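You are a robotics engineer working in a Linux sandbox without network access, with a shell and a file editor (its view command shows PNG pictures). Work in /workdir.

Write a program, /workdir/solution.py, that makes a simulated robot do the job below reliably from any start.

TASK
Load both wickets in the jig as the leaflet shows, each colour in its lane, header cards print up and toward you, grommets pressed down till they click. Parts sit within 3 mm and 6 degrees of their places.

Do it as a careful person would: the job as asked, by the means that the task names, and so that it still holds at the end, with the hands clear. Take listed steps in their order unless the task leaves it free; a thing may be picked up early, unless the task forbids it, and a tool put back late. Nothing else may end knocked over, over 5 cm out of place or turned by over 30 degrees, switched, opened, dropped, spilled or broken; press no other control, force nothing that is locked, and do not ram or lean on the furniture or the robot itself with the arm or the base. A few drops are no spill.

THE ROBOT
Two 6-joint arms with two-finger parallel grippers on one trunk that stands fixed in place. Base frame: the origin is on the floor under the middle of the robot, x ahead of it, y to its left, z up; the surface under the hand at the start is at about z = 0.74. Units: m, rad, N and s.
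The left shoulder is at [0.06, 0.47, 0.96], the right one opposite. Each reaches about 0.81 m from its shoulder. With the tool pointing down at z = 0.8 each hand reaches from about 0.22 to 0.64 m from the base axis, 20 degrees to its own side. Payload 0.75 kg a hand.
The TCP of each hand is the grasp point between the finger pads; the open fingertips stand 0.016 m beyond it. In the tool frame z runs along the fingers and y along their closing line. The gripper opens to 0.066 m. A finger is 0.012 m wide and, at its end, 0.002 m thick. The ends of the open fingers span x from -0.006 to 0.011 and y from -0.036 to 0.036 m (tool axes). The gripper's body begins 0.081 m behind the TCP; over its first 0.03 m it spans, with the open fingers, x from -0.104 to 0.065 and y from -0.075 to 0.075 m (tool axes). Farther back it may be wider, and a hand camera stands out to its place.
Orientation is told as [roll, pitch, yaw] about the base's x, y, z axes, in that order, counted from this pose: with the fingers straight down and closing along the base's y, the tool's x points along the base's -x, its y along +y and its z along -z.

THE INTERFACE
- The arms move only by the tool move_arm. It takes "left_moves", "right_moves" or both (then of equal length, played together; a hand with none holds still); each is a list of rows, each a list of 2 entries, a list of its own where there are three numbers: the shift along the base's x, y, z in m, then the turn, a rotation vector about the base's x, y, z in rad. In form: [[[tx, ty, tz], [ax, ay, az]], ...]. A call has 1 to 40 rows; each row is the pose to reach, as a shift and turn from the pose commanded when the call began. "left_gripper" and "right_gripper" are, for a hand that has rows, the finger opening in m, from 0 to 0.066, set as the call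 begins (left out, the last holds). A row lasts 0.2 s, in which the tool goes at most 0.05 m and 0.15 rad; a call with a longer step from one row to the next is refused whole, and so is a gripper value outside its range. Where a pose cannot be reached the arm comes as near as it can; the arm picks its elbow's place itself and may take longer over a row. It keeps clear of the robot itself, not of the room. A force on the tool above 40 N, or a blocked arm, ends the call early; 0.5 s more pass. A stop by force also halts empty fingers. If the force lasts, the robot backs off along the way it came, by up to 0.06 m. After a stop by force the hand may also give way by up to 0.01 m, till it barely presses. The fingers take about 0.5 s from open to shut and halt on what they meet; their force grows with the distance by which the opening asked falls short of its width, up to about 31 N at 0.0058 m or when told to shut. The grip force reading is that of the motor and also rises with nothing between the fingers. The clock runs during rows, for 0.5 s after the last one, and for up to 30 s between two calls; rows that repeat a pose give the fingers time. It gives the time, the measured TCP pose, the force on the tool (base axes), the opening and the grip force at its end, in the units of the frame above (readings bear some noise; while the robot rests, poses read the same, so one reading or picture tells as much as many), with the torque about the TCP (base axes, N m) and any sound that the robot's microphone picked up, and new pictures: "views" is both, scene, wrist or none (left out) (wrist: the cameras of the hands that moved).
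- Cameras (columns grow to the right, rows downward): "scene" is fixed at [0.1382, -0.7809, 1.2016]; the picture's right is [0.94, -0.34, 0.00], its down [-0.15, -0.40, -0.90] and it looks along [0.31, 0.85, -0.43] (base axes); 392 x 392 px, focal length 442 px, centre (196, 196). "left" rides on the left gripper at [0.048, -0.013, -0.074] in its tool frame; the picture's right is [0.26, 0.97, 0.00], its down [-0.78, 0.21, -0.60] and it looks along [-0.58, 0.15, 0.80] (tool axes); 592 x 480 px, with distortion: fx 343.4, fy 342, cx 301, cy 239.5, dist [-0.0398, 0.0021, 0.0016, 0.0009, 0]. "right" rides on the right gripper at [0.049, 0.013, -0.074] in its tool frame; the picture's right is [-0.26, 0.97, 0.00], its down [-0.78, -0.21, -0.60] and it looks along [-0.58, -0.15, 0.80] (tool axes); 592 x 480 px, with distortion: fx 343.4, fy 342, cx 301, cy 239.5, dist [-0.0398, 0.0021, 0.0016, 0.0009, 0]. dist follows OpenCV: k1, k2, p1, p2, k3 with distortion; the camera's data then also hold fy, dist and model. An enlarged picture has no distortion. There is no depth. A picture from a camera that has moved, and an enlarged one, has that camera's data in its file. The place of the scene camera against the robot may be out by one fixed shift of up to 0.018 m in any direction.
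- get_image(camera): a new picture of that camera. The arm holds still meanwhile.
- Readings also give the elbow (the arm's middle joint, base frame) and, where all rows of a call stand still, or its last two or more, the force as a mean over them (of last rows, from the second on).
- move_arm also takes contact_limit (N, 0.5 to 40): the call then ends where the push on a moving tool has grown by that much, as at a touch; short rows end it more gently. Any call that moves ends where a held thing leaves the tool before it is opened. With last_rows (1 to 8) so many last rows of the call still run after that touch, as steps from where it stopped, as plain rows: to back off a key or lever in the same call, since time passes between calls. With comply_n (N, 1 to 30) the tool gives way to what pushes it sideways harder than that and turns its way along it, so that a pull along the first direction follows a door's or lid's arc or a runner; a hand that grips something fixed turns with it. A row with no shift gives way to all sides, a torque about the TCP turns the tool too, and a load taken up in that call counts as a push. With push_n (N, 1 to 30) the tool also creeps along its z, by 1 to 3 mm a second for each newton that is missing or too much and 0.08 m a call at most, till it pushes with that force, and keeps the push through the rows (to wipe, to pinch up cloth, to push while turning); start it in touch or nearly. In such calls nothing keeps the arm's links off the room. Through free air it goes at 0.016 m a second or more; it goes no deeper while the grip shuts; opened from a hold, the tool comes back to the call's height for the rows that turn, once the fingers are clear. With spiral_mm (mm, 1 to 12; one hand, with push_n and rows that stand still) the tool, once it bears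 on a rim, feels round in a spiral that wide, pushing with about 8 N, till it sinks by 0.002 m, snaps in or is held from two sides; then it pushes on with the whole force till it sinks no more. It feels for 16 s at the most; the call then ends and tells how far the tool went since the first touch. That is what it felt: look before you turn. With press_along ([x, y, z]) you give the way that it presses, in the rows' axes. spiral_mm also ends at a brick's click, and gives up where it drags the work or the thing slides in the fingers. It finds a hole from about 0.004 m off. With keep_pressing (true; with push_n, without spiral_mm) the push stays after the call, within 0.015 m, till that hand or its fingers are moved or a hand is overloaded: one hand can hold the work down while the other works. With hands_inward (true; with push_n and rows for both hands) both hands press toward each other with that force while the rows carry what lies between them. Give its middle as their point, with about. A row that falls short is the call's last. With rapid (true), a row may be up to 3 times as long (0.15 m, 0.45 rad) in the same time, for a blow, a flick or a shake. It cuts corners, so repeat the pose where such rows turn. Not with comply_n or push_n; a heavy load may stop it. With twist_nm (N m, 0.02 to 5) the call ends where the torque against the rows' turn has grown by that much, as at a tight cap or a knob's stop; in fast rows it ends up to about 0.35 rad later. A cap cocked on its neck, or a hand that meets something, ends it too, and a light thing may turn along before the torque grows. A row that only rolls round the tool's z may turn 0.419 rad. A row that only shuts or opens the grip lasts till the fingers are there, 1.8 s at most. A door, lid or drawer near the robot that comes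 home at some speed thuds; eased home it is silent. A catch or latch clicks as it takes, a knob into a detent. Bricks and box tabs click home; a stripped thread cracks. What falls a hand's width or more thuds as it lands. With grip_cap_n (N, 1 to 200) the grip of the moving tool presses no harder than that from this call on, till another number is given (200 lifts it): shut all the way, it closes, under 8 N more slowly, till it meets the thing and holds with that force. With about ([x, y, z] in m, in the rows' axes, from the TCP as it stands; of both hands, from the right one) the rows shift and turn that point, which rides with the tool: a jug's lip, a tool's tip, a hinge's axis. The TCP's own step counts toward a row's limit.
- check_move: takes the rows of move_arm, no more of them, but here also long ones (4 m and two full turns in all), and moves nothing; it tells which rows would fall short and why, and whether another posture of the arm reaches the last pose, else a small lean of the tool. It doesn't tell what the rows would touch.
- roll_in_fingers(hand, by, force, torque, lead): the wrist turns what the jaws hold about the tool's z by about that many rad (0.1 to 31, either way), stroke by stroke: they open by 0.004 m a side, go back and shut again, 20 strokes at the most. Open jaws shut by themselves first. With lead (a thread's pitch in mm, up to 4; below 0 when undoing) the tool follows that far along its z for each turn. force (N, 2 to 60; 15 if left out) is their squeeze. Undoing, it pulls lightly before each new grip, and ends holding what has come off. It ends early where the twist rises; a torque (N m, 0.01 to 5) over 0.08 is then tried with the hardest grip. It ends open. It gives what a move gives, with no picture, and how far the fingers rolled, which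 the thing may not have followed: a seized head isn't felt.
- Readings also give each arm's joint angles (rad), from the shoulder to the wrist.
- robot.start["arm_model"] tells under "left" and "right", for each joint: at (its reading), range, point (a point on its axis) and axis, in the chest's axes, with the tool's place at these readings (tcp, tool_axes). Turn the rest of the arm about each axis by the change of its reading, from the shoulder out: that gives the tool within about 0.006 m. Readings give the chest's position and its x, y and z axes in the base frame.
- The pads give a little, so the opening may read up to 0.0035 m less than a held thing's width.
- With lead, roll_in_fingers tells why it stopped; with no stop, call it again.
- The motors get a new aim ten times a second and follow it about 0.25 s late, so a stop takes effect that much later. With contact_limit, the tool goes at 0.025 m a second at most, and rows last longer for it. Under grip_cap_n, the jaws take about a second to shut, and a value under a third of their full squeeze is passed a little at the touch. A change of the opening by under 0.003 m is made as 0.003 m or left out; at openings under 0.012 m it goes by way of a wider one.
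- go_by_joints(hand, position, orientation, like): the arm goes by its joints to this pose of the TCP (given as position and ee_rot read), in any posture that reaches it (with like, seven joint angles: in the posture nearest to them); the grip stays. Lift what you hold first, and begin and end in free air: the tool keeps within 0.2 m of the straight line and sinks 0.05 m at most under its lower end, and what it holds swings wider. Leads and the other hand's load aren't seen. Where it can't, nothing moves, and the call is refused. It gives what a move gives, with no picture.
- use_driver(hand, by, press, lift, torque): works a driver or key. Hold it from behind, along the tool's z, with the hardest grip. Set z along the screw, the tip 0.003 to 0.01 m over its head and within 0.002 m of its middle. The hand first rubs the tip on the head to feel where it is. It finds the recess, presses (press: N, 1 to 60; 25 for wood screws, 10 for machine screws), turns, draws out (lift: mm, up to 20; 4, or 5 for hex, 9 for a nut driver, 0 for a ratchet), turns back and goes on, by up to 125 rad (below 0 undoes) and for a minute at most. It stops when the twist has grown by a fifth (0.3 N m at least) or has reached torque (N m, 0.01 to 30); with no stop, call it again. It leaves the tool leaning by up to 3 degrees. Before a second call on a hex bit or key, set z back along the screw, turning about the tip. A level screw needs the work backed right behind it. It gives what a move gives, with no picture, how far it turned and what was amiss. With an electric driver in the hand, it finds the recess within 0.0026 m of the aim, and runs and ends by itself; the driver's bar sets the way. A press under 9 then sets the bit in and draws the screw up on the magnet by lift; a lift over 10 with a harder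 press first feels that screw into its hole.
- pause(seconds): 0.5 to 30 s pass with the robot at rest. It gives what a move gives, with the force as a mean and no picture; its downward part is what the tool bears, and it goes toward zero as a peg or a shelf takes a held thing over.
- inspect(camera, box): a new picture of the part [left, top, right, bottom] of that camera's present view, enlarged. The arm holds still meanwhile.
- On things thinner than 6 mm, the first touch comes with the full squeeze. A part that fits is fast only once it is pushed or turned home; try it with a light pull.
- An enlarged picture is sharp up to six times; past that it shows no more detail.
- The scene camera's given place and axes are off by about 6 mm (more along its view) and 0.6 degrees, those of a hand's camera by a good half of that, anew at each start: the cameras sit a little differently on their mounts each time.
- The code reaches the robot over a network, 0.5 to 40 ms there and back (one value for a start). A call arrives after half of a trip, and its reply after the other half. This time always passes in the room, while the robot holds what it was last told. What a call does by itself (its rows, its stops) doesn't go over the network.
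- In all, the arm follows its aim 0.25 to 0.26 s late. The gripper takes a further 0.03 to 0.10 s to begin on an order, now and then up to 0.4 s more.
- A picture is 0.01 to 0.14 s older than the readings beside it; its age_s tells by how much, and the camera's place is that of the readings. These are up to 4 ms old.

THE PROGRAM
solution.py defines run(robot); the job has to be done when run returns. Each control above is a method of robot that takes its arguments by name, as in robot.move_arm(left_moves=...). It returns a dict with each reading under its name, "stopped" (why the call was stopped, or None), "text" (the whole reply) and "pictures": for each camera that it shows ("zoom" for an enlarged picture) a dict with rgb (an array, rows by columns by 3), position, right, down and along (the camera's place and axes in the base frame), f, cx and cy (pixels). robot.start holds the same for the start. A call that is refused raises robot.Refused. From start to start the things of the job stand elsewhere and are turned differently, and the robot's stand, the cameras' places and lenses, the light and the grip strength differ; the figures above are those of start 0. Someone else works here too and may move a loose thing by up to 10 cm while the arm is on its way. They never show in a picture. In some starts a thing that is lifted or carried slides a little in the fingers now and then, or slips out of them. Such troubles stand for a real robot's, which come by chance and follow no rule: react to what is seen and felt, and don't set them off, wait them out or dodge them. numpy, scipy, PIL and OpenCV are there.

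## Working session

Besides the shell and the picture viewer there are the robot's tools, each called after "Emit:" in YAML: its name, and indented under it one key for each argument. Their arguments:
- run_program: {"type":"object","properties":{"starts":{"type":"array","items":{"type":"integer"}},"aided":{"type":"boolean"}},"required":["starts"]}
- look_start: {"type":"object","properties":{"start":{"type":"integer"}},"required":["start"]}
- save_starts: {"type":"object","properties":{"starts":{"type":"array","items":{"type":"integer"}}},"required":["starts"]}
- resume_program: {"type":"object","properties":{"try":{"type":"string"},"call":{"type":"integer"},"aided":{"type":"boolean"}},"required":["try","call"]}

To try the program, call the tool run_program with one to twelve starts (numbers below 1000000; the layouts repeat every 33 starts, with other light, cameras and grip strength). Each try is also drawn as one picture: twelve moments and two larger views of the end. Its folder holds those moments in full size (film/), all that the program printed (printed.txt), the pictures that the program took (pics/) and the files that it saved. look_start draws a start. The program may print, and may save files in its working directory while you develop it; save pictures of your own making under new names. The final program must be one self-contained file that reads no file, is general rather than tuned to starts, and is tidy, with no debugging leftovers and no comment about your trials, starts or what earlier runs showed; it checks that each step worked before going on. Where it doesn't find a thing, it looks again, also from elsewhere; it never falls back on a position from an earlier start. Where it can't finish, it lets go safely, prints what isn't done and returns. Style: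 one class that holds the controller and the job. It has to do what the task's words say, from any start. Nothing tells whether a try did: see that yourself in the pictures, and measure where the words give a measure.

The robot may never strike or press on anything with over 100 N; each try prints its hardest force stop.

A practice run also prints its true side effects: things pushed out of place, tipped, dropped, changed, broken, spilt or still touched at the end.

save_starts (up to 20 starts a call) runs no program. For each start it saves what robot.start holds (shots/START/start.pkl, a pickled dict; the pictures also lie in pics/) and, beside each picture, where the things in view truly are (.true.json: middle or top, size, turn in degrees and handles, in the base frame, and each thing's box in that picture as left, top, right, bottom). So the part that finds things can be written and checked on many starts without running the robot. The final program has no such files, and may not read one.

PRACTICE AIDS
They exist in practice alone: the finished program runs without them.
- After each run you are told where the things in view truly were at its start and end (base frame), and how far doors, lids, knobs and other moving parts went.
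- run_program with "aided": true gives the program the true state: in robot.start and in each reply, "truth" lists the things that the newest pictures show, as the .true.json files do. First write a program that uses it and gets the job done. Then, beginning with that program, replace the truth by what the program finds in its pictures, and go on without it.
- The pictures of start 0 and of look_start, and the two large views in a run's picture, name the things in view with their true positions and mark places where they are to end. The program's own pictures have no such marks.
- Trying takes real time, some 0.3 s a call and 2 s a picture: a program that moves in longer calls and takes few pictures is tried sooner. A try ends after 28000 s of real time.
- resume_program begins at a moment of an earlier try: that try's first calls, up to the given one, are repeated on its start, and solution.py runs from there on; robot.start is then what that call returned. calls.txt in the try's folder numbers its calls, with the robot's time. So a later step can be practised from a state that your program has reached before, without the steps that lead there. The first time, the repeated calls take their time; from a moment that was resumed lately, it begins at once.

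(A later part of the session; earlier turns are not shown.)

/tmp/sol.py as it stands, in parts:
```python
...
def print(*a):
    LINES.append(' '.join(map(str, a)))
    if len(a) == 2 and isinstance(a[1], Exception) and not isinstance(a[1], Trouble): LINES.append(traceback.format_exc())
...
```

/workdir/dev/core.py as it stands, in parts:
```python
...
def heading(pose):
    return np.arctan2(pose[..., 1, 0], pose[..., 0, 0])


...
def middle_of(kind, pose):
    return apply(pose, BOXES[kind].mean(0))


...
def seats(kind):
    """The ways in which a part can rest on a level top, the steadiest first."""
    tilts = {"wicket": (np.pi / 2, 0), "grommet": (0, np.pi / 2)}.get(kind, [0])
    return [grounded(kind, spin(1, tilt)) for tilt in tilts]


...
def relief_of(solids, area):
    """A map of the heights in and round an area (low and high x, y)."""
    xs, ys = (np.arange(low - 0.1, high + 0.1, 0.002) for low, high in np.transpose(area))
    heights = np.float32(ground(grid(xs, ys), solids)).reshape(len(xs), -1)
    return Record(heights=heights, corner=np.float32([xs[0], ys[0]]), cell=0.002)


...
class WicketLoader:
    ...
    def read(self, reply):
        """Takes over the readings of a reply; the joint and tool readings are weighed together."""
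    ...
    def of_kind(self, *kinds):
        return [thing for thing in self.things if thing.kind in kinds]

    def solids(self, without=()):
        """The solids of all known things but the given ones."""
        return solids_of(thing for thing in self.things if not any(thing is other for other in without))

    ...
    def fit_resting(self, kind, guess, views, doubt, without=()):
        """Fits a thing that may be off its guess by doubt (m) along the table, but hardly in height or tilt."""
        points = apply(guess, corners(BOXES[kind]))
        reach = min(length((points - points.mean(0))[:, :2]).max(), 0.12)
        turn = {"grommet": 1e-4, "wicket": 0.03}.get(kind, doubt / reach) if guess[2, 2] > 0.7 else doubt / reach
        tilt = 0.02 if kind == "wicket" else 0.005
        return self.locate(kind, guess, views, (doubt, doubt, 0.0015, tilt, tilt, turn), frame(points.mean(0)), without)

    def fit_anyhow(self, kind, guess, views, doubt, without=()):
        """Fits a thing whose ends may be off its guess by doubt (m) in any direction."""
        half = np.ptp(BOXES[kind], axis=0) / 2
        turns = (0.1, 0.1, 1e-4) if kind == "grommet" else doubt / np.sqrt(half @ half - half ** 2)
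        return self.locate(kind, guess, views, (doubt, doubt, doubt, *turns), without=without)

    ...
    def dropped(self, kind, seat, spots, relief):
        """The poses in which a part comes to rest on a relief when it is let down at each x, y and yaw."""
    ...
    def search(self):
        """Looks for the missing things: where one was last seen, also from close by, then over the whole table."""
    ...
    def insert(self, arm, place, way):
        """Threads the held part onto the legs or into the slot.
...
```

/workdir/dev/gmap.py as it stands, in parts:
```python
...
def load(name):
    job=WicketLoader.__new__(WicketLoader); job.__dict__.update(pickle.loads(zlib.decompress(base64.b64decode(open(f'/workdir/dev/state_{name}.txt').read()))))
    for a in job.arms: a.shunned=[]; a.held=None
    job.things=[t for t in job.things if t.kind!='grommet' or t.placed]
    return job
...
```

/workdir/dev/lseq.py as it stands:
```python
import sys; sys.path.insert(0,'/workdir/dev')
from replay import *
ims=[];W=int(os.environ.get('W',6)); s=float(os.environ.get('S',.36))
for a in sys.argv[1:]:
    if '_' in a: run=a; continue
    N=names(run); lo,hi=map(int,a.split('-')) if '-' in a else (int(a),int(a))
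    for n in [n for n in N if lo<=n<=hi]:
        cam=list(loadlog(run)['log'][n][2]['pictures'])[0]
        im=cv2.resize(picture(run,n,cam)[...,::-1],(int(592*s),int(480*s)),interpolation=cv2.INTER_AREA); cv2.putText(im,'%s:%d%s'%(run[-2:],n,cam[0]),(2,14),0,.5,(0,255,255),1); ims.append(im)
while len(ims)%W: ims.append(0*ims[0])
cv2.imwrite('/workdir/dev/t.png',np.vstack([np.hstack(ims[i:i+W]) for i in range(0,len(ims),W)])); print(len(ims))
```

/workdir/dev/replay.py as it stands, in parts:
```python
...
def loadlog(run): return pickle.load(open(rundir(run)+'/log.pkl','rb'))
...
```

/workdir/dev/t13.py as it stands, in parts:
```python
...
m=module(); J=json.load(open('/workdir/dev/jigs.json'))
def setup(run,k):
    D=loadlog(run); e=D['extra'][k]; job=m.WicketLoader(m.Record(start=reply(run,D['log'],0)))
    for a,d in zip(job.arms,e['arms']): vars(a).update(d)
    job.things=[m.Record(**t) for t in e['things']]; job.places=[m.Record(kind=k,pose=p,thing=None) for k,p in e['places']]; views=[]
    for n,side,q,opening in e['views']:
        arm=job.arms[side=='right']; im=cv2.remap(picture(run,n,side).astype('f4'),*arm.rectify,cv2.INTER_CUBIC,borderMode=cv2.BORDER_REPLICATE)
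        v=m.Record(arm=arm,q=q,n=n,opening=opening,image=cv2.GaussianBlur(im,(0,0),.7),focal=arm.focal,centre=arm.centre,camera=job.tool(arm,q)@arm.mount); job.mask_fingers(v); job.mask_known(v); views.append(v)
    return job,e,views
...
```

```bash
cd /workdir && for s in 2 3 5 17; do echo "=== $s"; awk '/DROP/{f=1} f' runs/065_start$s/dev.txt | grep -v "PRINT\|Trouble: dropped" | cut -c1-130; done
```

```text
=== 2
  [252] DROP B backing [-1.4 53.9 82.1]
  [253] TEXT ['heard: thud']
  [263] best_fit backing 21s #120 0.72 0.58 0.72 0.58 0.72 0.58 0.46 0.58 0.50 0.52 0.38 0.22 0.23 0.32 0.55 0.49 -> 0.72
  [269] best_fit backing 18s #136 0.74 0.62 0.74 0.62 0.73 0.62 0.52 0.61 0.46 0.45 0.56 0.54 -> 0.74
  [269] FOUND backing [-76.  51.  27.] y1 t2 true[-0. -0.  1.] y0 t0
[269] PICK AGAIN backing
  [289] seated [-0.4  0.1 -1.2] s0.90 true[-1. -0.  1.] y-1 t0 
[289] PICK back r c4.6 y-0 l15 at(-77,0,-1)
  [321] thread x11 (0.8 1.5 4.7)
  [322] DROP C backing [  1.  -50.2  93. ]
  [334] best_fit backing 31s #158 0.80 0.66 0.80 0.65 0.80 0.66 0.50 0.55 0.42 0.29 0.37 0.29 0.41 0.26 -> 0.80
  [340] best_fit backing 22s #172 0.72 0.62 0.74 0.64 0.73 0.62 0.52 0.51 0.50 0.55 -> 0.74
  [340] FOUND backing [-75. -51.  27.] y-0 t3 true[-1.  0.  1.] y0 t0
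[340] PICK AGAIN backing
  [368] seated [-0.6  0.  -1.3] s0.92 true[-0. -0.  1.] y0 t0 
[368] PICK blue l c1.1 y-0 l-20 at(-77,0,6)
  [395] DROP A blue [-2.4 50.8 96.2]
  [406] best_fit blue 21s #192 0.99 0.47 1.00 0.47 0.99 0.47 0.30 0.51 0.39 0.31 0.38 0.32 0.67 0.46 0.43 0.36 -> 1.00
  [412] best_fit blue 8s #208 0.99 0.54 0.99 0.54 0.99 0.54 0.48 0.30 0.39 0.39 0.56 0.49 -> 0.99
  [412] FOUND blue [-78.  51.  37.] y0 t0 true[-1.  0.  0.] y0 t0
[412] PICK AGAIN blue
  [437] seated [-0.7  0.8 -0.2] s0.77 true[-0.  0.  0.] y0 t0 
[437] PICK pink r c2.2 y-0 l20 at(-92,0,6)
  [469] thread x11 (-0.5 -1.7 -3.9)
  [469] DROP B pink [ -2.7 -53.9  83.2]
  [481] best_fit pink 18s #230 0.97 0.30 0.97 0.30 0.97 0.30 0.34 0.28 0.11 0.30 0.33 0.29 0.37 0.28 -> 0.97
  [487] best_fit pink 7s #244 0.99 0.51 0.99 0.51 0.99 0.50 0.39 0.33 0.41 0.51 -> 0.99
  [487] FOUND pink [-78. -52.  36.] y0 t1 true[-1.  0.  1.] y0 t0
[487] PICK AGAIN pink
  [506] seated [-0.6  0.5  0.1] s0.74 true[-0.  0. -0.] y0 t0 
[506] PICK blue l c3.0 y-0 l25 at(-92,0,6)
  [551] thread x15 (-1.4 0.8 -8.1)
  [552] DROP C blue [-3.1 52.9 75.8]
  [563] best_fit blue 19s #264 1.00 0.44 1.00 0.43 1.00 0.42 0.19 0.98 0.61 0.50 0.42 0.32 0.48 0.50 -> 0.98
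  [569] best_fit blue 11s #278 0.99 0.48 0.99 0.49 0.99 0.47 0.42 0.17 0.38 0.33 0.36 0.34 0.37 0.28 -> 0.99
  [569] FOUND blue [-79.  53.  51.] y0 t0 true[ 0. -0.  0.] y0 t0
[569] PICK AGAIN blue
  [596] seated [ 0.   1.2 -0.5] s0.84 true[-0. -0.  1.] y0 t0 
[596] PICK pink r c2.9 y-0 l25 at(-92,0,6)
  [615] DROP D pink [-10.8 -53.5  95.6]
  [627] best_fit pink 17s #302 0.75 0.31 0.78 0.28 0.97 0.81 0.39 0.35 0.97 0.82 0.39 0.35 0.42 0.40 -> 0.97
  [633] best_fit pink 14s #316 0.65 0.33 0.64 0.33 0.99 0.72 0.99 0.72 0.38 0.37 -> 0.99
  [633] FOUND pink [-96. -53.  51.] y0 t0 true[-0. -0.  0.] y0 t0
[633] PICK pink l c0.9 y-0 l10 at(-77,0,5)
  [671] thread x20 (-1.3 1.8 -11.1)
  [689] seated [ 0.3 -0.7 -0.1] s0.88 true[-0.  1.  0.] y0 t0 
[689] PICK head l c0.7 y-0 l-0 at(-1,0,-2)
  [706] DROP A header [-1.9 48.9 96.1]
  [717] best_fit header 10s #343 0.66 0.69 0.76 0.50 0.64 0.90 0.42 0.30 0.97 0.54 0.64 0.65 0.62 0.50 -> 0.97
  [723] best_fit header 6s #357 0.54 0.49 0.58 0.48 0.45 0.61 0.46 0.33 0.33 0.48 0.91 0.57 0.55 0.47 0.38 0.52 
  [729] best_fit header 7s #377 0.51 0.48 0.44 0.34 0.23 0.16 0.23 0.18 0.27 0.33 0.94 0.66 0.44 0.48 0.24 0.13 -> 0.94
  [735] best_fit header 4s #393 0.56 0.54 0.64 0.60 0.56 0.53 0.53 0.55 0.92 0.60 -> 0.92
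  [735] FOUND header [-8. 49. 78.] y0 t62 true[-1. -0. -1.] y-1 t61
[735] PICK head l c3.7 y-0 l-15 at(-1,0,-1)
Trouble: a header lies print down
[739] PICK AGAIN header
  [753] put_down (-218.3 256.4 40.9|-142.3 -10.3 -101.7)
Trouble: the header isn't where it was
  [774] best_fit header 14s #412 0.00 0.00 0.00 0.00 0.98 0.63 0.98 0.63 -> 0.98
  [780] best_fit header 3s #420 0.00 0.00 0.00 0.00 0.95 0.65 -> 0.95
  [780] FOUND header [-200.  259.    2.] y8 t1 true[-1. -1.  0.] y188 t180
[780] PICK head l c2.1 y-0 l-15 at(-1,0,-1)
Trouble: a header lies print down
[784] PICK AGAIN header
  [799] put_down (-125.2 194.0 40.9|-102.5 -67.2 -73.3)
Trouble: the header isn't where it was
  [820] best_fit header 7s #435 0.70 0.50 0.37 0.37 0.92 0.53 0.91 0.55 -> 0.91
  [826] best_fit header 3s #443 0.37 0.34 0.33 0.33 0.91 0.63 -> 0.91
  [826] FOUND header [-118.  208.    2.] y65 t1 true[-1. -0.  0.] y65 t0
[826] PICK head l c1.7 y-0 l20 at(-1,0,-0)
  [860] thread x15 (-0.8 1.2 -6.4)
  [871] seated [-1.   0.3 -0.1] s0.90 true[ 0. -0.  0.] y0 t0 
[871] PICK head r c4.7 y-0 l-0 at(-1,0,-2) VIA(-173,-190,0,-82)
  [887] put_down (-173.4 -190.3 0.0|0.0 0.0 -81.5)
[901] PICK head l c1.5 y-0 l20 at(-1,0,-0)
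  [932] thread x10 (-0.1 0.4 -0.0)
  [932] DROP B header [ -0.6 -51.3  87.3]
  [943] best_fit header 7s #473 0.92 0.69 0.90 0.65 0.91 0.64 0.61 0.60 -> 0.91
  [949] best_fit header 4s #481 0.86 0.51 0.88 0.51 0.85 0.49 0.50 0.45 -> 0.88
  [949] FOUND header [ -5. -52.  61.] y1 t6 true[-1.  1. -1.] y0 t0
[949] PICK AGAIN header
Trouble: the fingers missed the header
  [971] best_fit header 6s #491 0.87 0.67 0.87 0.65 0.90 0.64 0.65 0.70 -> 0.70
  [977] best_fit header 4s #499 0.95 0.51 0.93 0.52 0.94 0.51 0.50 0.44 -> 0.93
  [977] FOUND header [ -5. -53.  60.] y2 t1 true[-0. -0. -0.] y2 t0
[977] PICK AGAIN header
  [1000] seated [ 1.  -1.  -1.1] s0.90 true[-1. -0.  1.] y0 t0 
=== 3
  [240] DROP A backing [-0.8 53.3 95.5]
  [251] best_fit backing 30s #101 0.80 0.63 0.73 0.61 0.78 0.63 0.46 0.48 0.61 0.57 0.25 0.16 -> 0.80
  [257] best_fit backing 11s #113 0.76 0.65 0.78 0.65 0.77 0.65 0.58 0.54 -> 0.78
  [257] FOUND backing [-75.  54.  27.] y-1 t2 true[-1. -0.  1.] y-1 t0
[257] PICK AGAIN backing
  [276] seated [-0.5 -0.2 -1. ] s0.84 true[-1.  0.  1.] y-1 t0 
[276] PICK back r c5.9 y-0 l-20 at(-77,0,-0) VIA(-212,-88,26,-154)
  [296] put_down (-211.5 -88.0 26.0|-0.0 -0.0 -153.8)
[310] PICK back l c1.2 y-0 l5 at(-77,0,-2)
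  [330] STOPPED stopped in row 6 (left hand): the held thing left the tool; the commanded pose is now the measured one
  [330] TEXT ['heard: thud']
Trouble: the left arm was stopped: stopped in row 6 (left hand): the held thing left the tool; the commanded pose is now the measu
  [341] best_fit backing 37s #135 0.59 0.47 0.58 0.49 0.82 0.59 0.50 0.88 0.81 0.59 0.50 0.19 0.38 0.18 -> 0.82
  [347] best_fit backing 20s #149 0.64 0.48 0.59 0.47 0.82 0.70 0.53 0.58 0.83 0.70 -> 0.83
  [347] FOUND backing [-107.  -51.   27.] y-0 t1 true[-0.  0.  1.] y0 t0
[347] PICK back l c3.7 y-0 l20 at(-77,0,-0)
  [366] DROP A backing [  3.3 -51.9  95.2]
  [377] best_fit backing 33s #166 0.73 0.60 0.73 0.60 0.75 0.61 0.43 0.44 0.49 0.78 0.39 0.23 0.39 0.18 0.39 0.21 -> 0.78
  [383] best_fit backing 9s #182 0.78 0.65 0.78 0.65 0.78 0.65 0.53 0.55 0.47 0.46 0.41 0.33 -> 0.78
  [383] FOUND backing [-75. -51.  27.] y-0 t2 true[-1. -0.  1.] y0 t0
[383] PICK AGAIN backing
  [409] seated [-0.9 -1.2 -1.3] s0.90 true[-0.  0.  1.] y0 t0 
[409] PICK blue l c0.6 y-0 l5 at(-77,0,4)
  [439] thread x11 (-1.8 1.8 -4.8)
  [439] DROP B blue [-4.2 53.3 82.2]
  [450] best_fit blue 19s #204 1.00 0.47 1.00 0.47 1.00 0.46 0.55 0.31 1.00 0.47 0.49 0.45 0.63 0.49 0.49 0.37 -> 1.00
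  [456] best_fit blue 10s #220 1.00 0.66 1.00 0.66 1.00 0.66 0.64 0.47 0.51 0.44 0.49 0.57 -> 1.00
  [456] FOUND blue [-78.  52.  37.] y-0 t0 true[ 0. -0.  0.] y0 t0
[456] PICK AGAIN blue
  [478] seated [ 0.4  0.  -0.8] s0.85 true[-0. -0.  1.] y0 t0 
[478] PICK pink l c1.1 y-0 l-5 at(-77,0,4)
  [512] thread x14 (-0.1 0.8 -1.9)
  [512] DROP B pink [ -2.5 -51.7  84.6]
  [523] best_fit pink 24s #242 0.99 0.46 0.99 0.45 0.99 0.45 0.30 0.53 0.37 0.33 0.40 0.37 0.45 0.68 0.47 0.36 -> 0.99
  [529] best_fit pink 13s #258 1.00 0.56 0.99 0.56 0.99 0.57 0.43 0.37 0.53 0.48 -> 1.00
  [529] FOUND pink [-78. -54.  37.] y1 t0 true[-0.  0.  0.] y1 t0
[529] PICK AGAIN pink
  [557] seated [-0.1  0.9 -0.5] s0.85 true[0. 0. 1.] y0 t0 
[557] PICK blue l c1.4 y-0 l-20 at(-62,0,6)
  [585] thread x7 (2.1 -0.2 3.5)
  [585] DROP B blue [ 1.5 52.1 90.2]
  [586] TEXT ['heard: thud']
  [596] best_fit blue 17s #278 1.00 0.47 1.00 0.47 1.00 0.47 0.25 0.45 1.00 0.53 0.32 0.36 0.48 0.35 -> 1.00
  [602] best_fit blue 13s #292 0.95 0.58 0.95 0.57 0.95 0.57 0.33 0.53 0.42 0.39 0.52 0.42 0.31 0.30 -> 0.95
  [602] FOUND blue [-76.  52.  51.] y-1 t1 true[ 0. -0.  0.] y-1 t0
[602] PICK AGAIN blue
  [630] seated [-0.2 -0.5 -0.8] s0.90 true[-1.  0.  1.] y0 t0 
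[630] PICK pink r c4.7 y-0 l-0 at(-77,0,4) VIA(-82,-293,0,-45)
  [651] put_down (-82.4 -292.6 0.0|0.0 0.0 -44.8)
[661] PICK pink l c1.8 y-0 l25 at(-92,0,6)
  [676] STOPPED stopped in row 6 (left hand): the held thing left the tool; the commanded pose is now the measured one
Trouble: the left arm was stopped: stopped in row 6 (left hand): the held thing left the tool; the commanded pose is now the measu
  [688] best_fit pink 12s #320 0.15 0.11 0.15 0.11 0.91 0.74 0.73 0.91 0.91 0.74 0.73 0.91 -> 0.91
  [694] best_fit pink 6s #332 0.00 0.07 0.00 0.07 0.85 0.70 -> 0.85
  [694] FOUND pink [-157. -246.    6.] y-18 t0 true[1. 0. 1.] y-18 t0
[694] PICK pink l c2.2 y-0 l25 at(-92,0,6)
  [722] DROP D pink [-20.6 -52.1  95.6]
  [733] best_fit pink 13s #345 0.80 0.63 0.80 0.60 0.93 0.76 0.55 0.54 0.59 0.75 0.93 0.76 0.56 0.54 0.58 0.59 -> 0.93
  [739] best_fit pink 8s #361 0.76 0.69 0.85 0.71 0.94 0.85 0.93 0.81 -> 0.94
  [739] FOUND pink [-96. -46.  50.] y-2 t0 true[-0.  0.  1.] y-2 t0
[739] PICK pink l c2.4 y-0 l-20 at(-77,0,6)
  [775] thread x19 (-0.9 0.4 -6.8)
  [785] seated [-0.5  0.1 -0.6] s0.89 true[-0. -0.  1.] y0 t0 
[785] PICK head l c1.0 y-0 l5 at(-1,0,-2)
  [827] thread x22 (-2.0 0.8 -6.1)
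  [828] DROP C header [-0.6 52.5 75.1]
  [839] best_fit header 7s #386 0.96 0.60 0.95 0.61 0.96 0.61 0.55 0.42 -> 0.96
  [845] best_fit header 5s #394 0.80 0.47 0.80 0.48 0.80 0.47 0.37 0.43 0.24 0.31 -> 0.80
  [845] FOUND header [-5. 52. 63.] y-1 t13 true[-1.  1. -3.] y0 t0
[845] PICK AGAIN header
Trouble: the header isn't where it was
  [855] best_fit header 7s #405 0.90 0.58 0.95 0.58 0.97 0.58 0.56 0.50 -> 0.90
  [861] best_fit header 4s #413 0.83 0.46 0.75 0.48 0.80 0.44 0.46 0.35 -> 0.83
  [861] FOUND header [-5. 52. 63.] y-1 t12 true[-1.  1. -3.] y0 t0
[861] PICK AGAIN header
Trouble: the header isn't where it was
  [871] best_fit header 7s #422 0.88 0.66 0.93 0.65 0.88 0.66 0.56 0.46 -> 0.88
  [877] best_fit header 4s #430 0.83 0.47 0.81 0.49 0.81 0.48 0.44 0.40 -> 0.81
  [877] FOUND header [-5. 52. 63.] y-1 t11 true[-1.  1. -3.] y0 t0
[877] PICK AGAIN header
Trouble: the header isn't where it was
  [886] best_fit header 6s #439 0.87 0.60 0.95 0.62 0.93 0.61 0.54 0.51 -> 0.93
  [892] best_fit header 4s #447 0.74 0.48 0.73 0.47 0.76 0.47 0.43 0.34 -> 0.76
  [892] FOUND header [-5. 52. 62.] y-1 t12 true[-1.  1. -2.] y0 t0
[892] PICK AGAIN header
  [913] seated [-1.2  0.4 -0.3] s0.92 true[ 0. -0.  0.] y0 t0 
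[913] PICK head r c5.0 y-0 l15 at(-1,0,-1) VIA(-191,-186,0,-11)
  [932] put_down (-190.5 -185.8 0.0|0.0 0.0 -11.0)
[946] PICK head l c1.7 y-0 l15 at(-1,0,-1)
  [970] DROP A header [  1.5 -49.6  95.5]
  [981] best_fit header 7s #472 0.78 0.64 0.76 0.64 0.77 0.64 0.00 0.00 0.42 0.51 0.19 0.15 -> 0.77
  [987] best_fit header 4s #484 0.77 0.48 0.78 0.50 0.77 0.47 0.45 0.43 -> 0.78
  [987] FOUND header [ -4. -52.  63.] y-1 t10 true[-1.  1. -3.] y0 t0
[987] PICK AGAIN header
Trouble: a header lies print down
[993] PICK AGAIN header
  [1018] seated [-0.5 -0.2 -0.6] s0.92 true[0. 0. 1.] y0 t0 
=== 5
  [337] DROP C backing [-0.7 53.4 77.8]
  [348] best_fit backing 25s #141 0.77 0.56 0.77 0.58 0.70 0.61 0.46 0.48 0.59 0.51 0.43 0.48 0.56 0.55 0.46 0.37 -> 0.77
  [354] best_fit backing 23s #157 0.73 0.62 0.73 0.62 0.73 0.62 0.50 0.57 0.51 0.55 0.43 0.45 0.50 0.50 -> 0.73
  [354] FOUND backing [-77.  53.  27.] y0 t2 true[-0. -1.  1.] y0 t0
[354] PICK AGAIN backing
  [380] seated [-0.8  0.2 -1.2] s0.90 true[-0.  1.  1.] y-1 t0 
[380] PICK back r c0.7 y-0 l5 at(-77,0,-2)
  [403] DROP A backing [  5.  -51.1  95.5]
  [414] best_fit backing 43s #181 0.85 0.70 0.87 0.68 0.85 0.69 0.54 0.57 0.53 0.57 0.44 0.39 0.51 0.64 -> 0.85
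  [420] best_fit backing 15s #195 0.72 0.59 0.72 0.59 0.76 0.58 0.49 0.50 0.43 0.47 -> 0.76
  [420] FOUND backing [-75. -53.  28.] y0 t0 true[-1.  1.  0.] y0 t0
[420] PICK AGAIN backing
  [441] seated [-0.8 -0.4 -1.3] s0.92 true[-0.  0.  1.] y1 t0 
[441] PICK blue l c0.8 y-0 l10 at(-77,0,5)
  [464] DROP A blue [-1.3 54.2 96.6]
  [475] best_fit blue 14s #215 0.87 0.65 0.87 0.64 0.85 0.62 0.46 0.53 0.59 0.44 0.53 0.46 0.60 0.63 -> 0.87
  [481] best_fit blue 8s #229 0.98 0.77 0.98 0.74 0.98 0.77 0.58 0.52 0.58 0.65 -> 0.98
  [481] FOUND blue [-77.  47.  37.] y3 t2 true[-0. -0.  0.] y3 t0
[481] PICK AGAIN blue
  [506] seated [-0.4  0.1 -0.6] s0.84 true[-1. -0.  1.] y0 t0 
[506] PICK pink r c0.9 y-0 l15 at(-77,0,5)
  [529] DROP D pink [-19.1 -53.7  97.5]
  [540] best_fit pink 17s #249 0.88 0.42 0.72 0.38 0.95 0.77 0.57 0.55 0.95 0.77 0.59 0.56 -> 0.95
  [546] best_fit pink 6s #261 0.85 0.48 0.63 0.53 0.95 0.70 0.95 0.70 -> 0.95
  [546] FOUND pink [-96. -54.  37.] y-0 t0 true[-1. -0.  0.] y0 t0
[546] PICK pink r c1.5 y-0 l25 at(-77,0,6)
  [582] thread x16 (-1.7 -1.2 -7.6)
  [593] seated [-0.3 -0.4 -0.4] s0.87 true[ 0. -1.  0.] y0 t0 
[593] PICK blue l c1.6 y-0 l-10 at(-77,0,5)
  [634] thread x20 (-2.5 1.2 -8.9)
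  [635] DROP C blue [ 0.1 52.2 75.8]
  [646] best_fit blue 18s #286 1.00 0.39 1.00 0.41 1.00 0.41 0.58 0.43 0.40 0.31 0.40 0.29 0.45 0.47 0.05 0.05 -> 1.00
  [652] best_fit blue 11s #302 0.99 0.45 0.99 0.46 0.99 0.46 0.18 0.39 0.40 0.34 0.27 0.43 -> 0.99
  [652] FOUND blue [-78.  52.  50.] y0 t1 true[ 1. -0.  1.] y0 t0
[652] PICK AGAIN blue
  [679] seated [-0.5  0.4 -0.3] s0.88 true[-1.  1.  0.] y0 t0 
[679] PICK pink r c1.5 y-0 l-10 at(-77,0,5)
  [699] DROP A pink [  2.9 -50.7  93.8]
  [710] best_fit pink 23s #324 0.54 0.36 0.93 0.69 0.49 0.31 0.45 0.38 0.23 0.29 0.94 0.68 0.94 0.63 0.24 0.27 -> 0.93
  [716] best_fit pink 7s #340 0.41 0.33 0.97 0.71 0.43 0.33 0.97 0.71 0.45 0.36 0.97 0.59 -> 0.97
  [716] FOUND pink [-75. -50.  74.] y-0 t15 true[-0.  0.  1.] y0 t15
[716] PICK pink r c2.3 y-0 l20 at(-92,0,6)
  [757] thread x21 (-0.7 0.0 -7.2)
  [784] thread x20 (0.2 -0.6 -7.2)
  [814] thread x23 (-0.8 -0.2 -7.3)
  [837] thread x16 (-0.0 -1.4 -6.6)
  [849] seated [-1.   0.6 -0.5] s0.93 true[-0. -1.  1.] y0 t0 
[849] PICK head l c1.7 y-0 l15 at(-1,0,-1)
  [880] thread x10 (-0.6 1.0 0.5)
  [880] DROP B header [-0.6 52.8 87.3]
  [891] best_fit header 8s #384 0.81 0.54 0.82 0.51 0.81 0.57 0.59 0.60 -> 0.82
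  [897] best_fit header 11s #392 0.82 0.61 0.89 0.54 0.89 0.63 0.29 0.30 0.52 0.44 0.32 0.29 -> 0.89
  [897] FOUND header [-4. 53. 59.] y0 t1 true[-0. -0.  1.] y0 t0
[897] PICK AGAIN header
  [928] seated [ 3.2 -1.2 -0.8] s0.87 true[-0.  0.  1.] y0 t0 
[928] PICK AGAIN header
  [958] seated [-0.3 -0.4 -0.6] s0.87 true[-1.  0.  1.] y0 t0 
[958] PICK head r c1.5 y-0 l20 at(-1,0,-0)
  [996] thread x16 (-0.1 -0.0 -1.9)
  [996] DROP B header [ -0.2 -52.5  84.6]
  [1007] best_fit header 7s #417 0.77 0.61 0.83 0.61 0.79 0.62 0.56 0.62 -> 0.83
  [1013] best_fit header 4s #425 0.72 0.53 0.68 0.51 0.70 0.39 0.34 0.37 -> 0.72
  [1013] FOUND header [ -5. -52.  62.] y0 t8 true[-1. -1. -2.] y0 t0
[1013] PICK AGAIN header
Trouble: a header lies print down
[1017] PICK AGAIN header
  [1036] seated [-1.8 -0.2 -0.5] s0.89 true[-0.  0.  0.] y0 t0 
=== 17
  [217] DROP B backing [-1.6 51.7 84.7]
  [228] best_fit backing 30s #113 0.66 0.56 0.65 0.52 0.64 0.65 0.73 0.52 0.53 0.60 0.51 0.46 0.30 0.16 0.50 0.54 -> 0.73
  [234] best_fit backing 12s #129 0.76 0.65 0.76 0.65 0.76 0.65 0.61 0.68 0.56 0.52 0.57 0.50 0.45 0.35 -> 0.76
  [234] FOUND backing [-77.  52.  27.] y0 t2 true[-1. -0.  1.] y0 t0
[234] PICK AGAIN backing
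  [258] seated [-0.8  0.5 -1.1] s0.96 true[-0.  1.  1.] y-1 t0 
[258] PICK back r c2.5 y-0 l20 at(-92,0,-0)
  [296] thread x15 (0.3 -0.0 -5.5)
  [296] DROP B backing [  1.3 -51.7  80.4]
  [308] best_fit backing 26s #153 0.81 0.67 0.87 0.66 0.81 0.66 0.76 0.66 0.38 0.21 0.55 0.58 0.54 0.45 -> 0.87
  [314] best_fit backing 19s #167 0.76 0.65 0.76 0.64 0.77 0.66 0.55 0.58 0.47 0.50 -> 0.77
  [314] FOUND backing [-76. -51.  26.] y0 t2 true[ 0. -1.  2.] y0 t0
[314] PICK AGAIN backing
  [335] seated [-1.2  0.1 -1.7] s0.99 true[ 0. -0.  2.] y0 t0 
[335] PICK blue l c0.8 y-0 l10 at(-77,0,5)
  [355] DROP D blue [-23.2  51.4  99.7]
  [366] best_fit blue 37s #187 0.91 0.39 0.90 0.38 0.95 0.53 0.96 0.54 0.97 0.53 0.37 0.37 -> 0.97
  [372] best_fit blue 16s #199 0.83 0.37 0.83 0.37 0.97 0.65 0.97 0.65 -> 0.97
  [372] FOUND blue [-100.   51.   37.] y0 t0 true[ 0. -0.  0.] y0 t0
[372] PICK blue l c1.0 y-0 l20 at(-77,0,6)
  [411] thread x20 (-1.0 1.7 -8.1)
  [424] seated [-0.3  0.5 -0.4] s0.84 true[0. 0. 0.] y0 t0 
[424] PICK pink l c2.3 y-0 l20 at(-92,0,6)
  [446] DROP D pink [-23.4 -55.2  95.8]
  [457] best_fit pink 14s #224 0.75 0.40 0.76 0.40 0.89 0.50 0.88 0.46 0.89 0.50 0.88 0.47 -> 0.88
  [463] best_fit pink 9s #236 0.59 0.33 0.64 0.33 0.96 0.67 0.96 0.67 -> 0.96
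  [463] FOUND pink [-100.  -55.   36.] y0 t1 true[ 0. -1.  1.] y0 t0
[463] PICK pink l c0.9 y-0 l5 at(-77,0,4)
  [502] thread x19 (-0.7 1.8 -9.1)
  [517] seated [-0.1  0.1 -1.1] s0.83 true[ 0. -0.  1.] y0 t0 
[517] PICK blue l c0.9 y-0 l-15 at(-77,0,5)
  [549] thread x10 (-0.5 1.4 -7.7)
  [550] DROP C blue [ 1.4 52.6 76.9]
  [561] best_fit blue 23s #261 1.00 0.50 1.00 0.52 1.00 0.50 0.33 0.99 1.00 0.59 0.41 0.42 0.41 0.56 -> 1.00
  [567] best_fit blue 15s #275 0.99 0.64 0.99 0.63 0.99 0.64 0.37 0.61 0.49 0.45 0.46 0.41 0.43 0.34 -> 0.99
  [567] FOUND blue [-77.  54.  51.] y-1 t2 true[-0. -1.  0.] y-1 t0
[567] PICK AGAIN blue
  [593] seated [-0.5 -0.  -0.3] s0.95 true[1. 0. 0.] y0 t0 
[593] PICK pink r c3.2 y-0 l30 at(-77,0,6)
  [633] thread x21 (-1.0 -0.4 -5.4)
  [633] DROP B pink [ -0.6 -52.2  80.6]
  [645] best_fit pink 20s #299 1.00 0.40 1.00 0.42 1.00 0.37 0.44 0.35 0.25 0.45 0.40 0.33 0.48 0.43 0.25 0.14 -> 1.00
  [651] best_fit pink 11s #315 1.00 0.62 1.00 0.62 0.99 0.62 0.38 0.61 0.50 0.45 0.49 0.51 -> 1.00
  [651] FOUND pink [-78. -51.  50.] y-0 t1 true[ 0. -1.  1.] y0 t0
[651] PICK AGAIN pink
  [672] seated [-0.5  1.  -0.9] s0.88 true[ 1. -0.  1.] y0 t0 
[672] PICK head l c1.0 y-0 l5 at(-1,0,-2)
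  [703] thread x15 (-0.7 0.8 -6.3)
  [704] DROP C header [-1.4 53.4 68.9]
  [715] best_fit header 9s #337 0.92 0.53 0.93 0.49 0.92 0.50 0.48 0.39 0.13 0.13 0.21 0.19 -> 0.93
  [721] best_fit header 7s #349 0.85 0.48 0.83 0.46 0.84 0.48 0.46 0.36 -> 0.85
  [721] FOUND header [-6. 51. 63.] y-1 t9 true[-0.  0. -3.] y-1 t0
[721] PICK AGAIN header
Trouble: a header lies print down
[727] PICK AGAIN header
  [757] seated [-0.4  0.1 -0. ] s0.81 true[ 0. -0.  0.] y0 t0 
[757] PICK head r c4.8 y-0 l5 at(-1,0,-2) VIA(-165,-178,0,-53)
  [779] put_down (-165.4 -178.1 0.0|0.0 0.0 -53.5)
[790] PICK head l c1.6 y-0 l20 at(-1,0,-0)
  [837] thread x25 (-1.1 0.1 -5.5)
  [837] DROP B header [ -1.3 -51.6  81. ]
  [848] best_fit header 10s #376 0.84 0.61 0.88 0.54 0.90 0.56 0.56 0.62 -> 0.90
  [854] best_fit header 5s #384 0.90 0.49 0.89 0.47 0.89 0.48 0.50 0.44 -> 0.89
  [854] FOUND header [ -6. -51.  60.] y1 t1 true[-0. -1.  0.] y1 t0
[854] PICK AGAIN header
  [881] seated [ 0.6 -0.6 -0.4] s0.89 true[ 0. -0.  0.] y-1 t0 
```

```bash
cd /workdir && grep -l "extra" dev/*.py; cat dev/$(cd dev; grep -l "\['extra'\]" t*.py w*.py a*.py b*.py | tail -1); python dev/lseq.py 065_start15 313-319 342-348 ; python - <<'EOF'
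import pickle
D=pickle.load(open('/workdir/runs/065_start15/log.pkl','rb'))
print(D['log'][319][2]['truth'][:3])
EOF
```

```text
dev/ckpt.py
dev/core.py
dev/core_before_tidy.py
dev/core_v1.py
dev/core_v2.py
dev/core_v3.py
dev/e1.py
dev/e3.py
dev/e4.py
dev/final_v1.py
dev/final_v2.py
dev/final_v3.py
dev/harness.py
dev/t12.py
dev/t13.py
dev/t16.py
dev/t17.py
dev/t21.py
dev/t4.py
dev/tidy.py
dev/wstat2.py
import sys,time; sys.path.insert(0,'/workdir/dev')
from replay import *
m=module('e1'); np.set_printoptions(precision=1,suppress=True)
NAMES={'wire wicket':'wicket','backing card':'backing','header card':'header','blue bag wad':'blue','pink bag wad':'pink','rubber grommet':'grommet','wire holder':'holder','card rest':'rest','leaflet':'leaflet'}
def setup(run):
    D=loadlog(run); job=m.Dev(m.Tap(Fake(run))); job.verbose=False
    for a,d in zip(job.arms,D['extra']['arms']):
        for k,v in d.items():
            if k!='sightings': setattr(a,k,v)
    job.add('jig',np.eye(4)); views=[]
    for n,side,q,op in D['extra']['views']:
        a=job.arms[m.SIDES.index(side)]
        im=cv2.remap(picture(run,n,side).astype('f4'),*a.rectify,cv2.INTER_CUBIC,borderMode=cv2.BORDER_REPLICATE)
        v=m.Record(arm=a,q=q,opening=op,image=cv2.GaussianBlur(im,(0,0),.7),focal=a.focal,centre=a.centre,camera=job.tool(a,q)@a.mount,n=n); job.mask_fingers(v); views.append(v)
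    T={}
    for l in D['log']:
        for t in l[2].get('truth',[]) or []: T[(NAMES.get(t['name'],t['name']),tuple(t['centre']))]=t
    return job,views,T
def compare(job,T):
    B=m.inverse(job.arms[0].base); out=[]; used=set()
    for th in job.things[1:]:
        c=m.apply(B@th.pose,m.BOXES[th.kind].mean(0)); cand=[(np.linalg.norm(c-k[1]),k) for k in T if k[0]==th.kind]
        if not cand: out.append('%s ??'%th.kind); continue
        d,k=min(cand); used.add(k); dy=(np.degrees(m.heading(B@th.pose))-(T[k]['yaw']+90)+180)%360-180
        out.append('%s %.0f%s'%(th.kind[:4],d*1e3,'' if th.kind=='grommet' else '/%.0f'%dy))
    print('  ',', '.join(out),'| MISSED',[k for k in T if k not in used and k[0] in m.COUNTS], job.missing())
if __name__=='__main__':
  for s in sys.argv[1:]:
    run='014_start'+s; job,views,T=setup(run); t=time.time(); job.survey(views)
    print(run,len(views),'%.0fs'%(time.time()-t),[ (k[1],T[k]['yaw']) for k in T if k[0]=='leaflet'], (m.inverse(job.arms[0].base)[:2,3]*1e3)); compare(job,T)
    print('   sup',*['%.2f'%max(f['support'] for f in job.fits if f['pose'] is th.pose) for th in job.things[1:]])
12
[{'name': 'wire wicket', 'centre': [0.479, 0.052, 0.786], 'size': [0.036, 0.004, 0.082], 'yaw': -90.0, 'tilt': 3, 'foot_top_z': [0.745, 0.827]}, {'name': 'backing card', 'centre': [0.402, 0.052, 0.768], 'size': [0.056, 0.186, 0.004], 'yaw': -90.0, 'tilt': 0, 'foot_top_z': [0.766, 0.77]}, {'name': 'blue bag wad', 'centre': [0.344, 0.152, 0.747], 'size': [0.056, 0.186, 0.014], 'yaw': -106.0, 'tilt': 0, 'foot_top_z': [0.74, 0.754]}]
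```

View /workdir/dev/t.png

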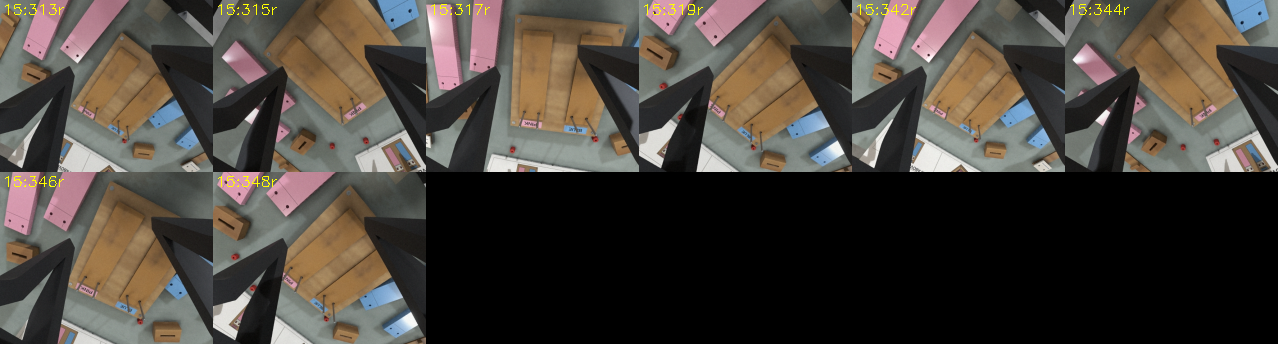

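```bash
cd /workdir && for f in t12 t13 t16 t17 t21; do echo "## $f"; head -c 1500 dev/$f.py; done
```

```text
## t12
import sys; sys.path.insert(0,'/workdir/dev')
from replay import *
m=module(); run='033_start5'; D=loadlog(run); st=reply(run,D['log'],0); arms={s:m.WicketLoader.describe_arm(s,st) for s in m.SIDES}
rest=[t for t in D['extra'][-1]['things'] if t['kind']=='rest']; rest=max(rest,key=lambda t:t['pose'][1,3])['pose']
print([t for l in D['log'] for t in l[2].get('truth',[]) if 'rest' in t['name']][0])
ims=[]
for n,side,cam,focal,centre in D['fits'][97]['views'][-2:]:
    im=cv2.remap(picture(run,n,side),*arms[side].rectify,cv2.INTER_CUBIC); v=m.Record(camera=cam,focal=focal,centre=centre)
    for z in (.002,.014):
        P=m.grid(np.arange(-.04,.04,.00025),np.arange(-.15,.15,.00025),[z])[:,[1,0,2]]
        u=m.project(v,m.apply(m.inverse(cam)@rest,P)).reshape(320,-1,2); o=m.sample(im,u).copy()
        for x in range(-140,150,10): cv2.line(o,(600+4*x,0),(600+4*x,14 if x%50 else 40),(255,255,0),1)
        for y in(-18,18): o[160+4*y,::8]=(0,255,0)
        ims.append(o[30*0:290])
cv2.imwrite('/workdir/dev/t.png',np.vstack(ims)[:,:,::-1])
## t13
import sys,json; sys.path.insert(0,'/workdir/dev')
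from replay import *
m=module(); J=json.load(open('/workdir/dev/jigs.json'))
def setup(run,k):
    D=loadlog(run); e=D['extra'][k]; job=m.WicketLoader(m.Record(start=reply(run,D['log'],0)))
    for a,d in zip(job.arms,e['arms']): vars(a).update(d)
    job.things=[m.Record(**t) for t in e['things']]; job.places=[m.Record(kind=k,pose=p,thing=None) for k,p in e['places']]; views=[]
    for n,side,q,opening in e['views']:
        arm=job.arms[side=='right']; im=cv2.remap(picture(run,n,side).astype('f4'),*arm.rectify,cv2.INTER_CUBIC,borderMode=cv2.BORDER_REPLICATE)
        v=m.Record(arm=arm,q=q,n=n,opening=opening,image=cv2.GaussianBlur(im,(0,0),.7),focal=arm.focal,centre=arm.centre,camera=job.tool(arm,q)@arm.mount); job.mask_fingers(v); job.mask_known(v); views.append(v)
    return job,e,views
if __name__=='__main__':
  ims=[]
  for s,c in((5,(.538,-.187,.742)),(10,(.366,.002,.768)),(11,(.568,-.031,.781)),(12,(.643,.074,.742))):
    job,e,views=setup(f'034_start{s}',0); p=np.subtract(c,(*J[str(s)],.74)); print(s,(e['area']*1e3).round().tolist(),(p*1e3).round())
    for v in views:
        u=m.project(v,m.apply(m.inverse(v.camera),p)); z=1.5
        ims.append(cv2.warpAffine(np.clip(v.image*(.6+.4*v.free[...,None]),0,255).astype('u1'),np.array([[z,0,150-z*u[0]],[0,z,130-z*u[1]]]),(300,260),flags=cv2.INTER_CUBIC))
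  mont(ims,3,fn='/workdir/dev/t.png')
## t16
import sys,re; sys.path.insert(0,'/workdir/dev')
from replay import *
m=module(); D=loadlog('029_start3'); X=D['extra']; st=reply('029_start3',D['log'],0)
arms={s:m.WicketLoader.describe_arm(s,st) for s in m.SIDES}; S=m.WicketLoader.hand_spheres(0.066)
bad=[];ok=[]
for side,path,room,t in X:
    arm=arms[side]; g=re.search(r'\(row (\d+): (the arm would meet)',t['text'])
    if not g and 'every' not in t['text']: continue
    for q in ([path[int(g[1])-1]] if g else [path[-1]]):
        L=m.WicketLoader.links(arm,q); c=m.apply(L[-1],S[:,:3]); x=c[:,0]-S[:,3]; i=x.argmin()
        (bad if g else ok).append((x[i],c[i,1]*arm.outward,c[i,2],i,q[2],L[3][0,3],L[-1][0,3],q[0]*-arm.outward))
bad,ok=np.array(bad),np.array(ok); np.set_printoptions(precision=3,suppress=True,linewidth=200)
print(np.sort(bad[:,0])); print(np.sort(ok[:,0])[:40])
print(bad[np.argsort(-bad[:,0])][:14]); print(ok[np.argsort(ok[:,0])][:14])
print('-----')
def pts(arm,q):
    L=m.WicketLoader.links(arm,q); c=m.apply(L[...,-1] if 0 else L[-1],S[:,:3]); return np.column_stack([c[:,0]-S[:,3],c[:,1]*arm.outward,c[:,2]])
P=[];B=[]
for side,path,room,t in X:
    arm=arms[side]; g=re.search(r'\(row (\d+): (the arm would meet)',t['text'])
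    if g: B.append(pts(arm,path[int(g[1])-1])); P+=[pts(arm,path[int(g[1])-2])]
    elif 'every' in t['text']: P.append(pts(arm,path[-1]))
A=np.vstack(P)
for y0,y1 in ((-.3,0),(0,.15),(.15,.3),(.3,.45),(.45,.7)):
    print(y0,[round(A[(A[:,2]>z)&(A[:,2]<z+.02)&(A[:,1]>y0)&(A[:,1]<y1),0]## t17
import sys,re; sys.path.insert(0,'/workdir/dev')
from replay import *
m=module(); D=loadlog('029_start3'); X=D['extra']; st=reply('029_start3',D['log'],0)
arms={s:m.WicketLoader.describe_arm(s,st) for s in m.SIDES}; S=m.WicketLoader.hand_spheres(0.066)
np.set_printoptions(precision=3,suppress=True,linewidth=200)
P=[];B=[]
for side,path,room,t in X:
    arm=arms[side]; g=re.search(r'\(row (\d+): (the arm would meet)',t['text'])
    f=lambda q:(m.WicketLoader.links(arm,q)[-1],q*arm.signs*(-1 if 0 else 1),m.WicketLoader.links(arm,q)[3][:3,3])
    if g: B.append(f(path[int(g[1])-1]))
    elif 'every' in t['text']: P.append(f(path[-1]))
def gap(T,x0,z0):
    c=m.apply(T,S[:,:3]); return (np.maximum(c[:,0]-x0,c[:,2]-z0)-S[:,3]).min()
for x0,z0 in ((.18,.82),(.185,.82),(.185,.83),(.185,.84),(.19,.84),(.185,.85)):
    print(x0,z0,'caught %.2f lost %.2f'%(np.mean([gap(b[0],x0,z0)<0 for b in B]),np.mean([gap(b[0],x0,z0)<0 for b in P])))
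for b in B:
    if gap(b[0],.185,.84)>0: print('%.3f'%gap(b[0],.185,.84),b[1],b[2],b[0][:3,3])
## t21
import sys,glob,pickle,numpy as np,json
sys.path.insert(0,'/workdir/dev'); import core as m
J=json.load(open('/workdir/dev/jigs.json')); J.update({'3':(.48,.15),'4':(.48,-.1)})
for d in sorted(glob.glob('/workdir/runs/03[456]_*')):
    P=pickle.load(open(d+'/log.pkl','rb')); s=int(d.split('start')[-1]); o=np.array([*J[str(s)],.74])
    T=[t for l in P['log'] for t in (l[2].get('truth') or []) if 'leaflet' in t['name']]
    F=[f for f in P['fits'] if f['kind']=='leaflet']; e=lambda p:'(%.0f %.0f y%.0f)'%(*((m.middle_of('leaflet',p)+o-T[0]['centre'])[:2]*1e3),np.degrees(m.heading(p))-T[0]['yaw']-90)
    ch=[t['pose'] for t in P['extra'][0]['things'] if t['kind']=='leaflet'] if P.get('extra') else []
    print(d[-11:],'chosen',*map(e,ch),'| fits',*['%s s%.2f'%(e(f['pose']),f['support']) for f in F])
```

```bash
cd /workdir && cat > dev/t24.py <<'EOF'
"""anyhow fit against re-dropped resting fit, for the FOUND flat parts of logged runs"""
import sys,json,re; sys.path.insert(0,'/workdir/dev')
from replay import *
from t13 import setup,m,J
J.update({'3':(.48,.15),'4':(.48,-.1)})
np.set_printoptions(precision=1,suppress=True)
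for run in sys.argv[1:]:
  for d in sorted(glob.glob(f'/workdir/runs/{run}*')):
    run=os.path.basename(d); D=loadlog(run); o=np.array([*J[str(int(run.split('start')[1])%33)],.74])
    L=open(d+'/dev.txt').read().split('\n'); B=[i for i,l in enumerate(L) if 'best_fit' in l]
    for k,i in enumerate(B):
        if 'FOUND' not in L[i+1] or D['extra'][k]['kind'] not in m.FLAT: continue
        job,e,views=setup(run,k); kind=e['kind']
        n0=int(re.search(r'#(\d+)',L[i])[1]); cnt=len(re.findall(r' \d\.\d\d',L[i].split('->')[0])); got=np.array(re.search(r'\[([^\]]*)\] y',L[i+1].split('FOUND')[1])[1].split(),float)
        f=min(D['fits'][n0:n0+cnt],key=lambda f:np.abs((m.middle_of(kind,f['pose'])*1e3).round()-got).sum()-f['support'])
        pose=f['pose']; c=m.middle_of(kind,pose)
        T=[t for v in e['views'] for t in D['log'][v[0]][2].get('truth') or [] if kind in t['name']]
        if not T: continue
        t=min(T,key=lambda t:np.linalg.norm(c+o-t['centre']))
        rel=m.relief_of(job.solids(without=job.of_kind('wicket','leaflet')),e['area'])
        g=job.dropped(kind,m.seats(kind)[0],np.array([[*c[:2],m.heading(pose)]]),rel)[0]
        a=job.fit_anyhow(kind,pose,views,1e-4); r=job.fit_resting(kind,g,views,.002)
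        s=lambda p:'%s t%.0f'%((m.middle_of(kind,p)+o-t['centre'])*1e3,np.degrees(np.arccos(min(p[2,2],1))))
        print(run,e['views'][-1][0],kind[:4],'true t%d'%t['tilt'],'| any %.2f'%f['support'],s(pose),'| rest %.2f'%r.support,s(r.pose),'| d %.2f'%(r.support-f['support']),flush=True)
EOF
timeout 570 python dev/t24.py 065 | sed 's/_start/ /'
```

```text
Traceback (most recent call last):
  File "/workdir/dev/t24.py", line 13, in <module>
    job,e,views=setup(run,k); kind=e['kind']
                ~~~~~^^^^^^^
  File "/workdir/dev/t13.py", line 5, in setup
    D=loadlog(run); e=D['extra'][k]; job=m.WicketLoader(m.Record(start=reply(run,D['log'],0)))
                                         ~~~~~~~~~~~~~~^^^^^^^^^^^^^^^^^^^^^^^^^^^^^^^^^^^^^^^
  File "/tmp/sol.py", line 359, in __init__
    self.failures = (Trouble, robot.Refused, ValueError, IndexError, cv2.error)
                              ^^^^^^^^^^^^^
AttributeError: 'types.SimpleNamespace' object has no attribute 'Refused'
```

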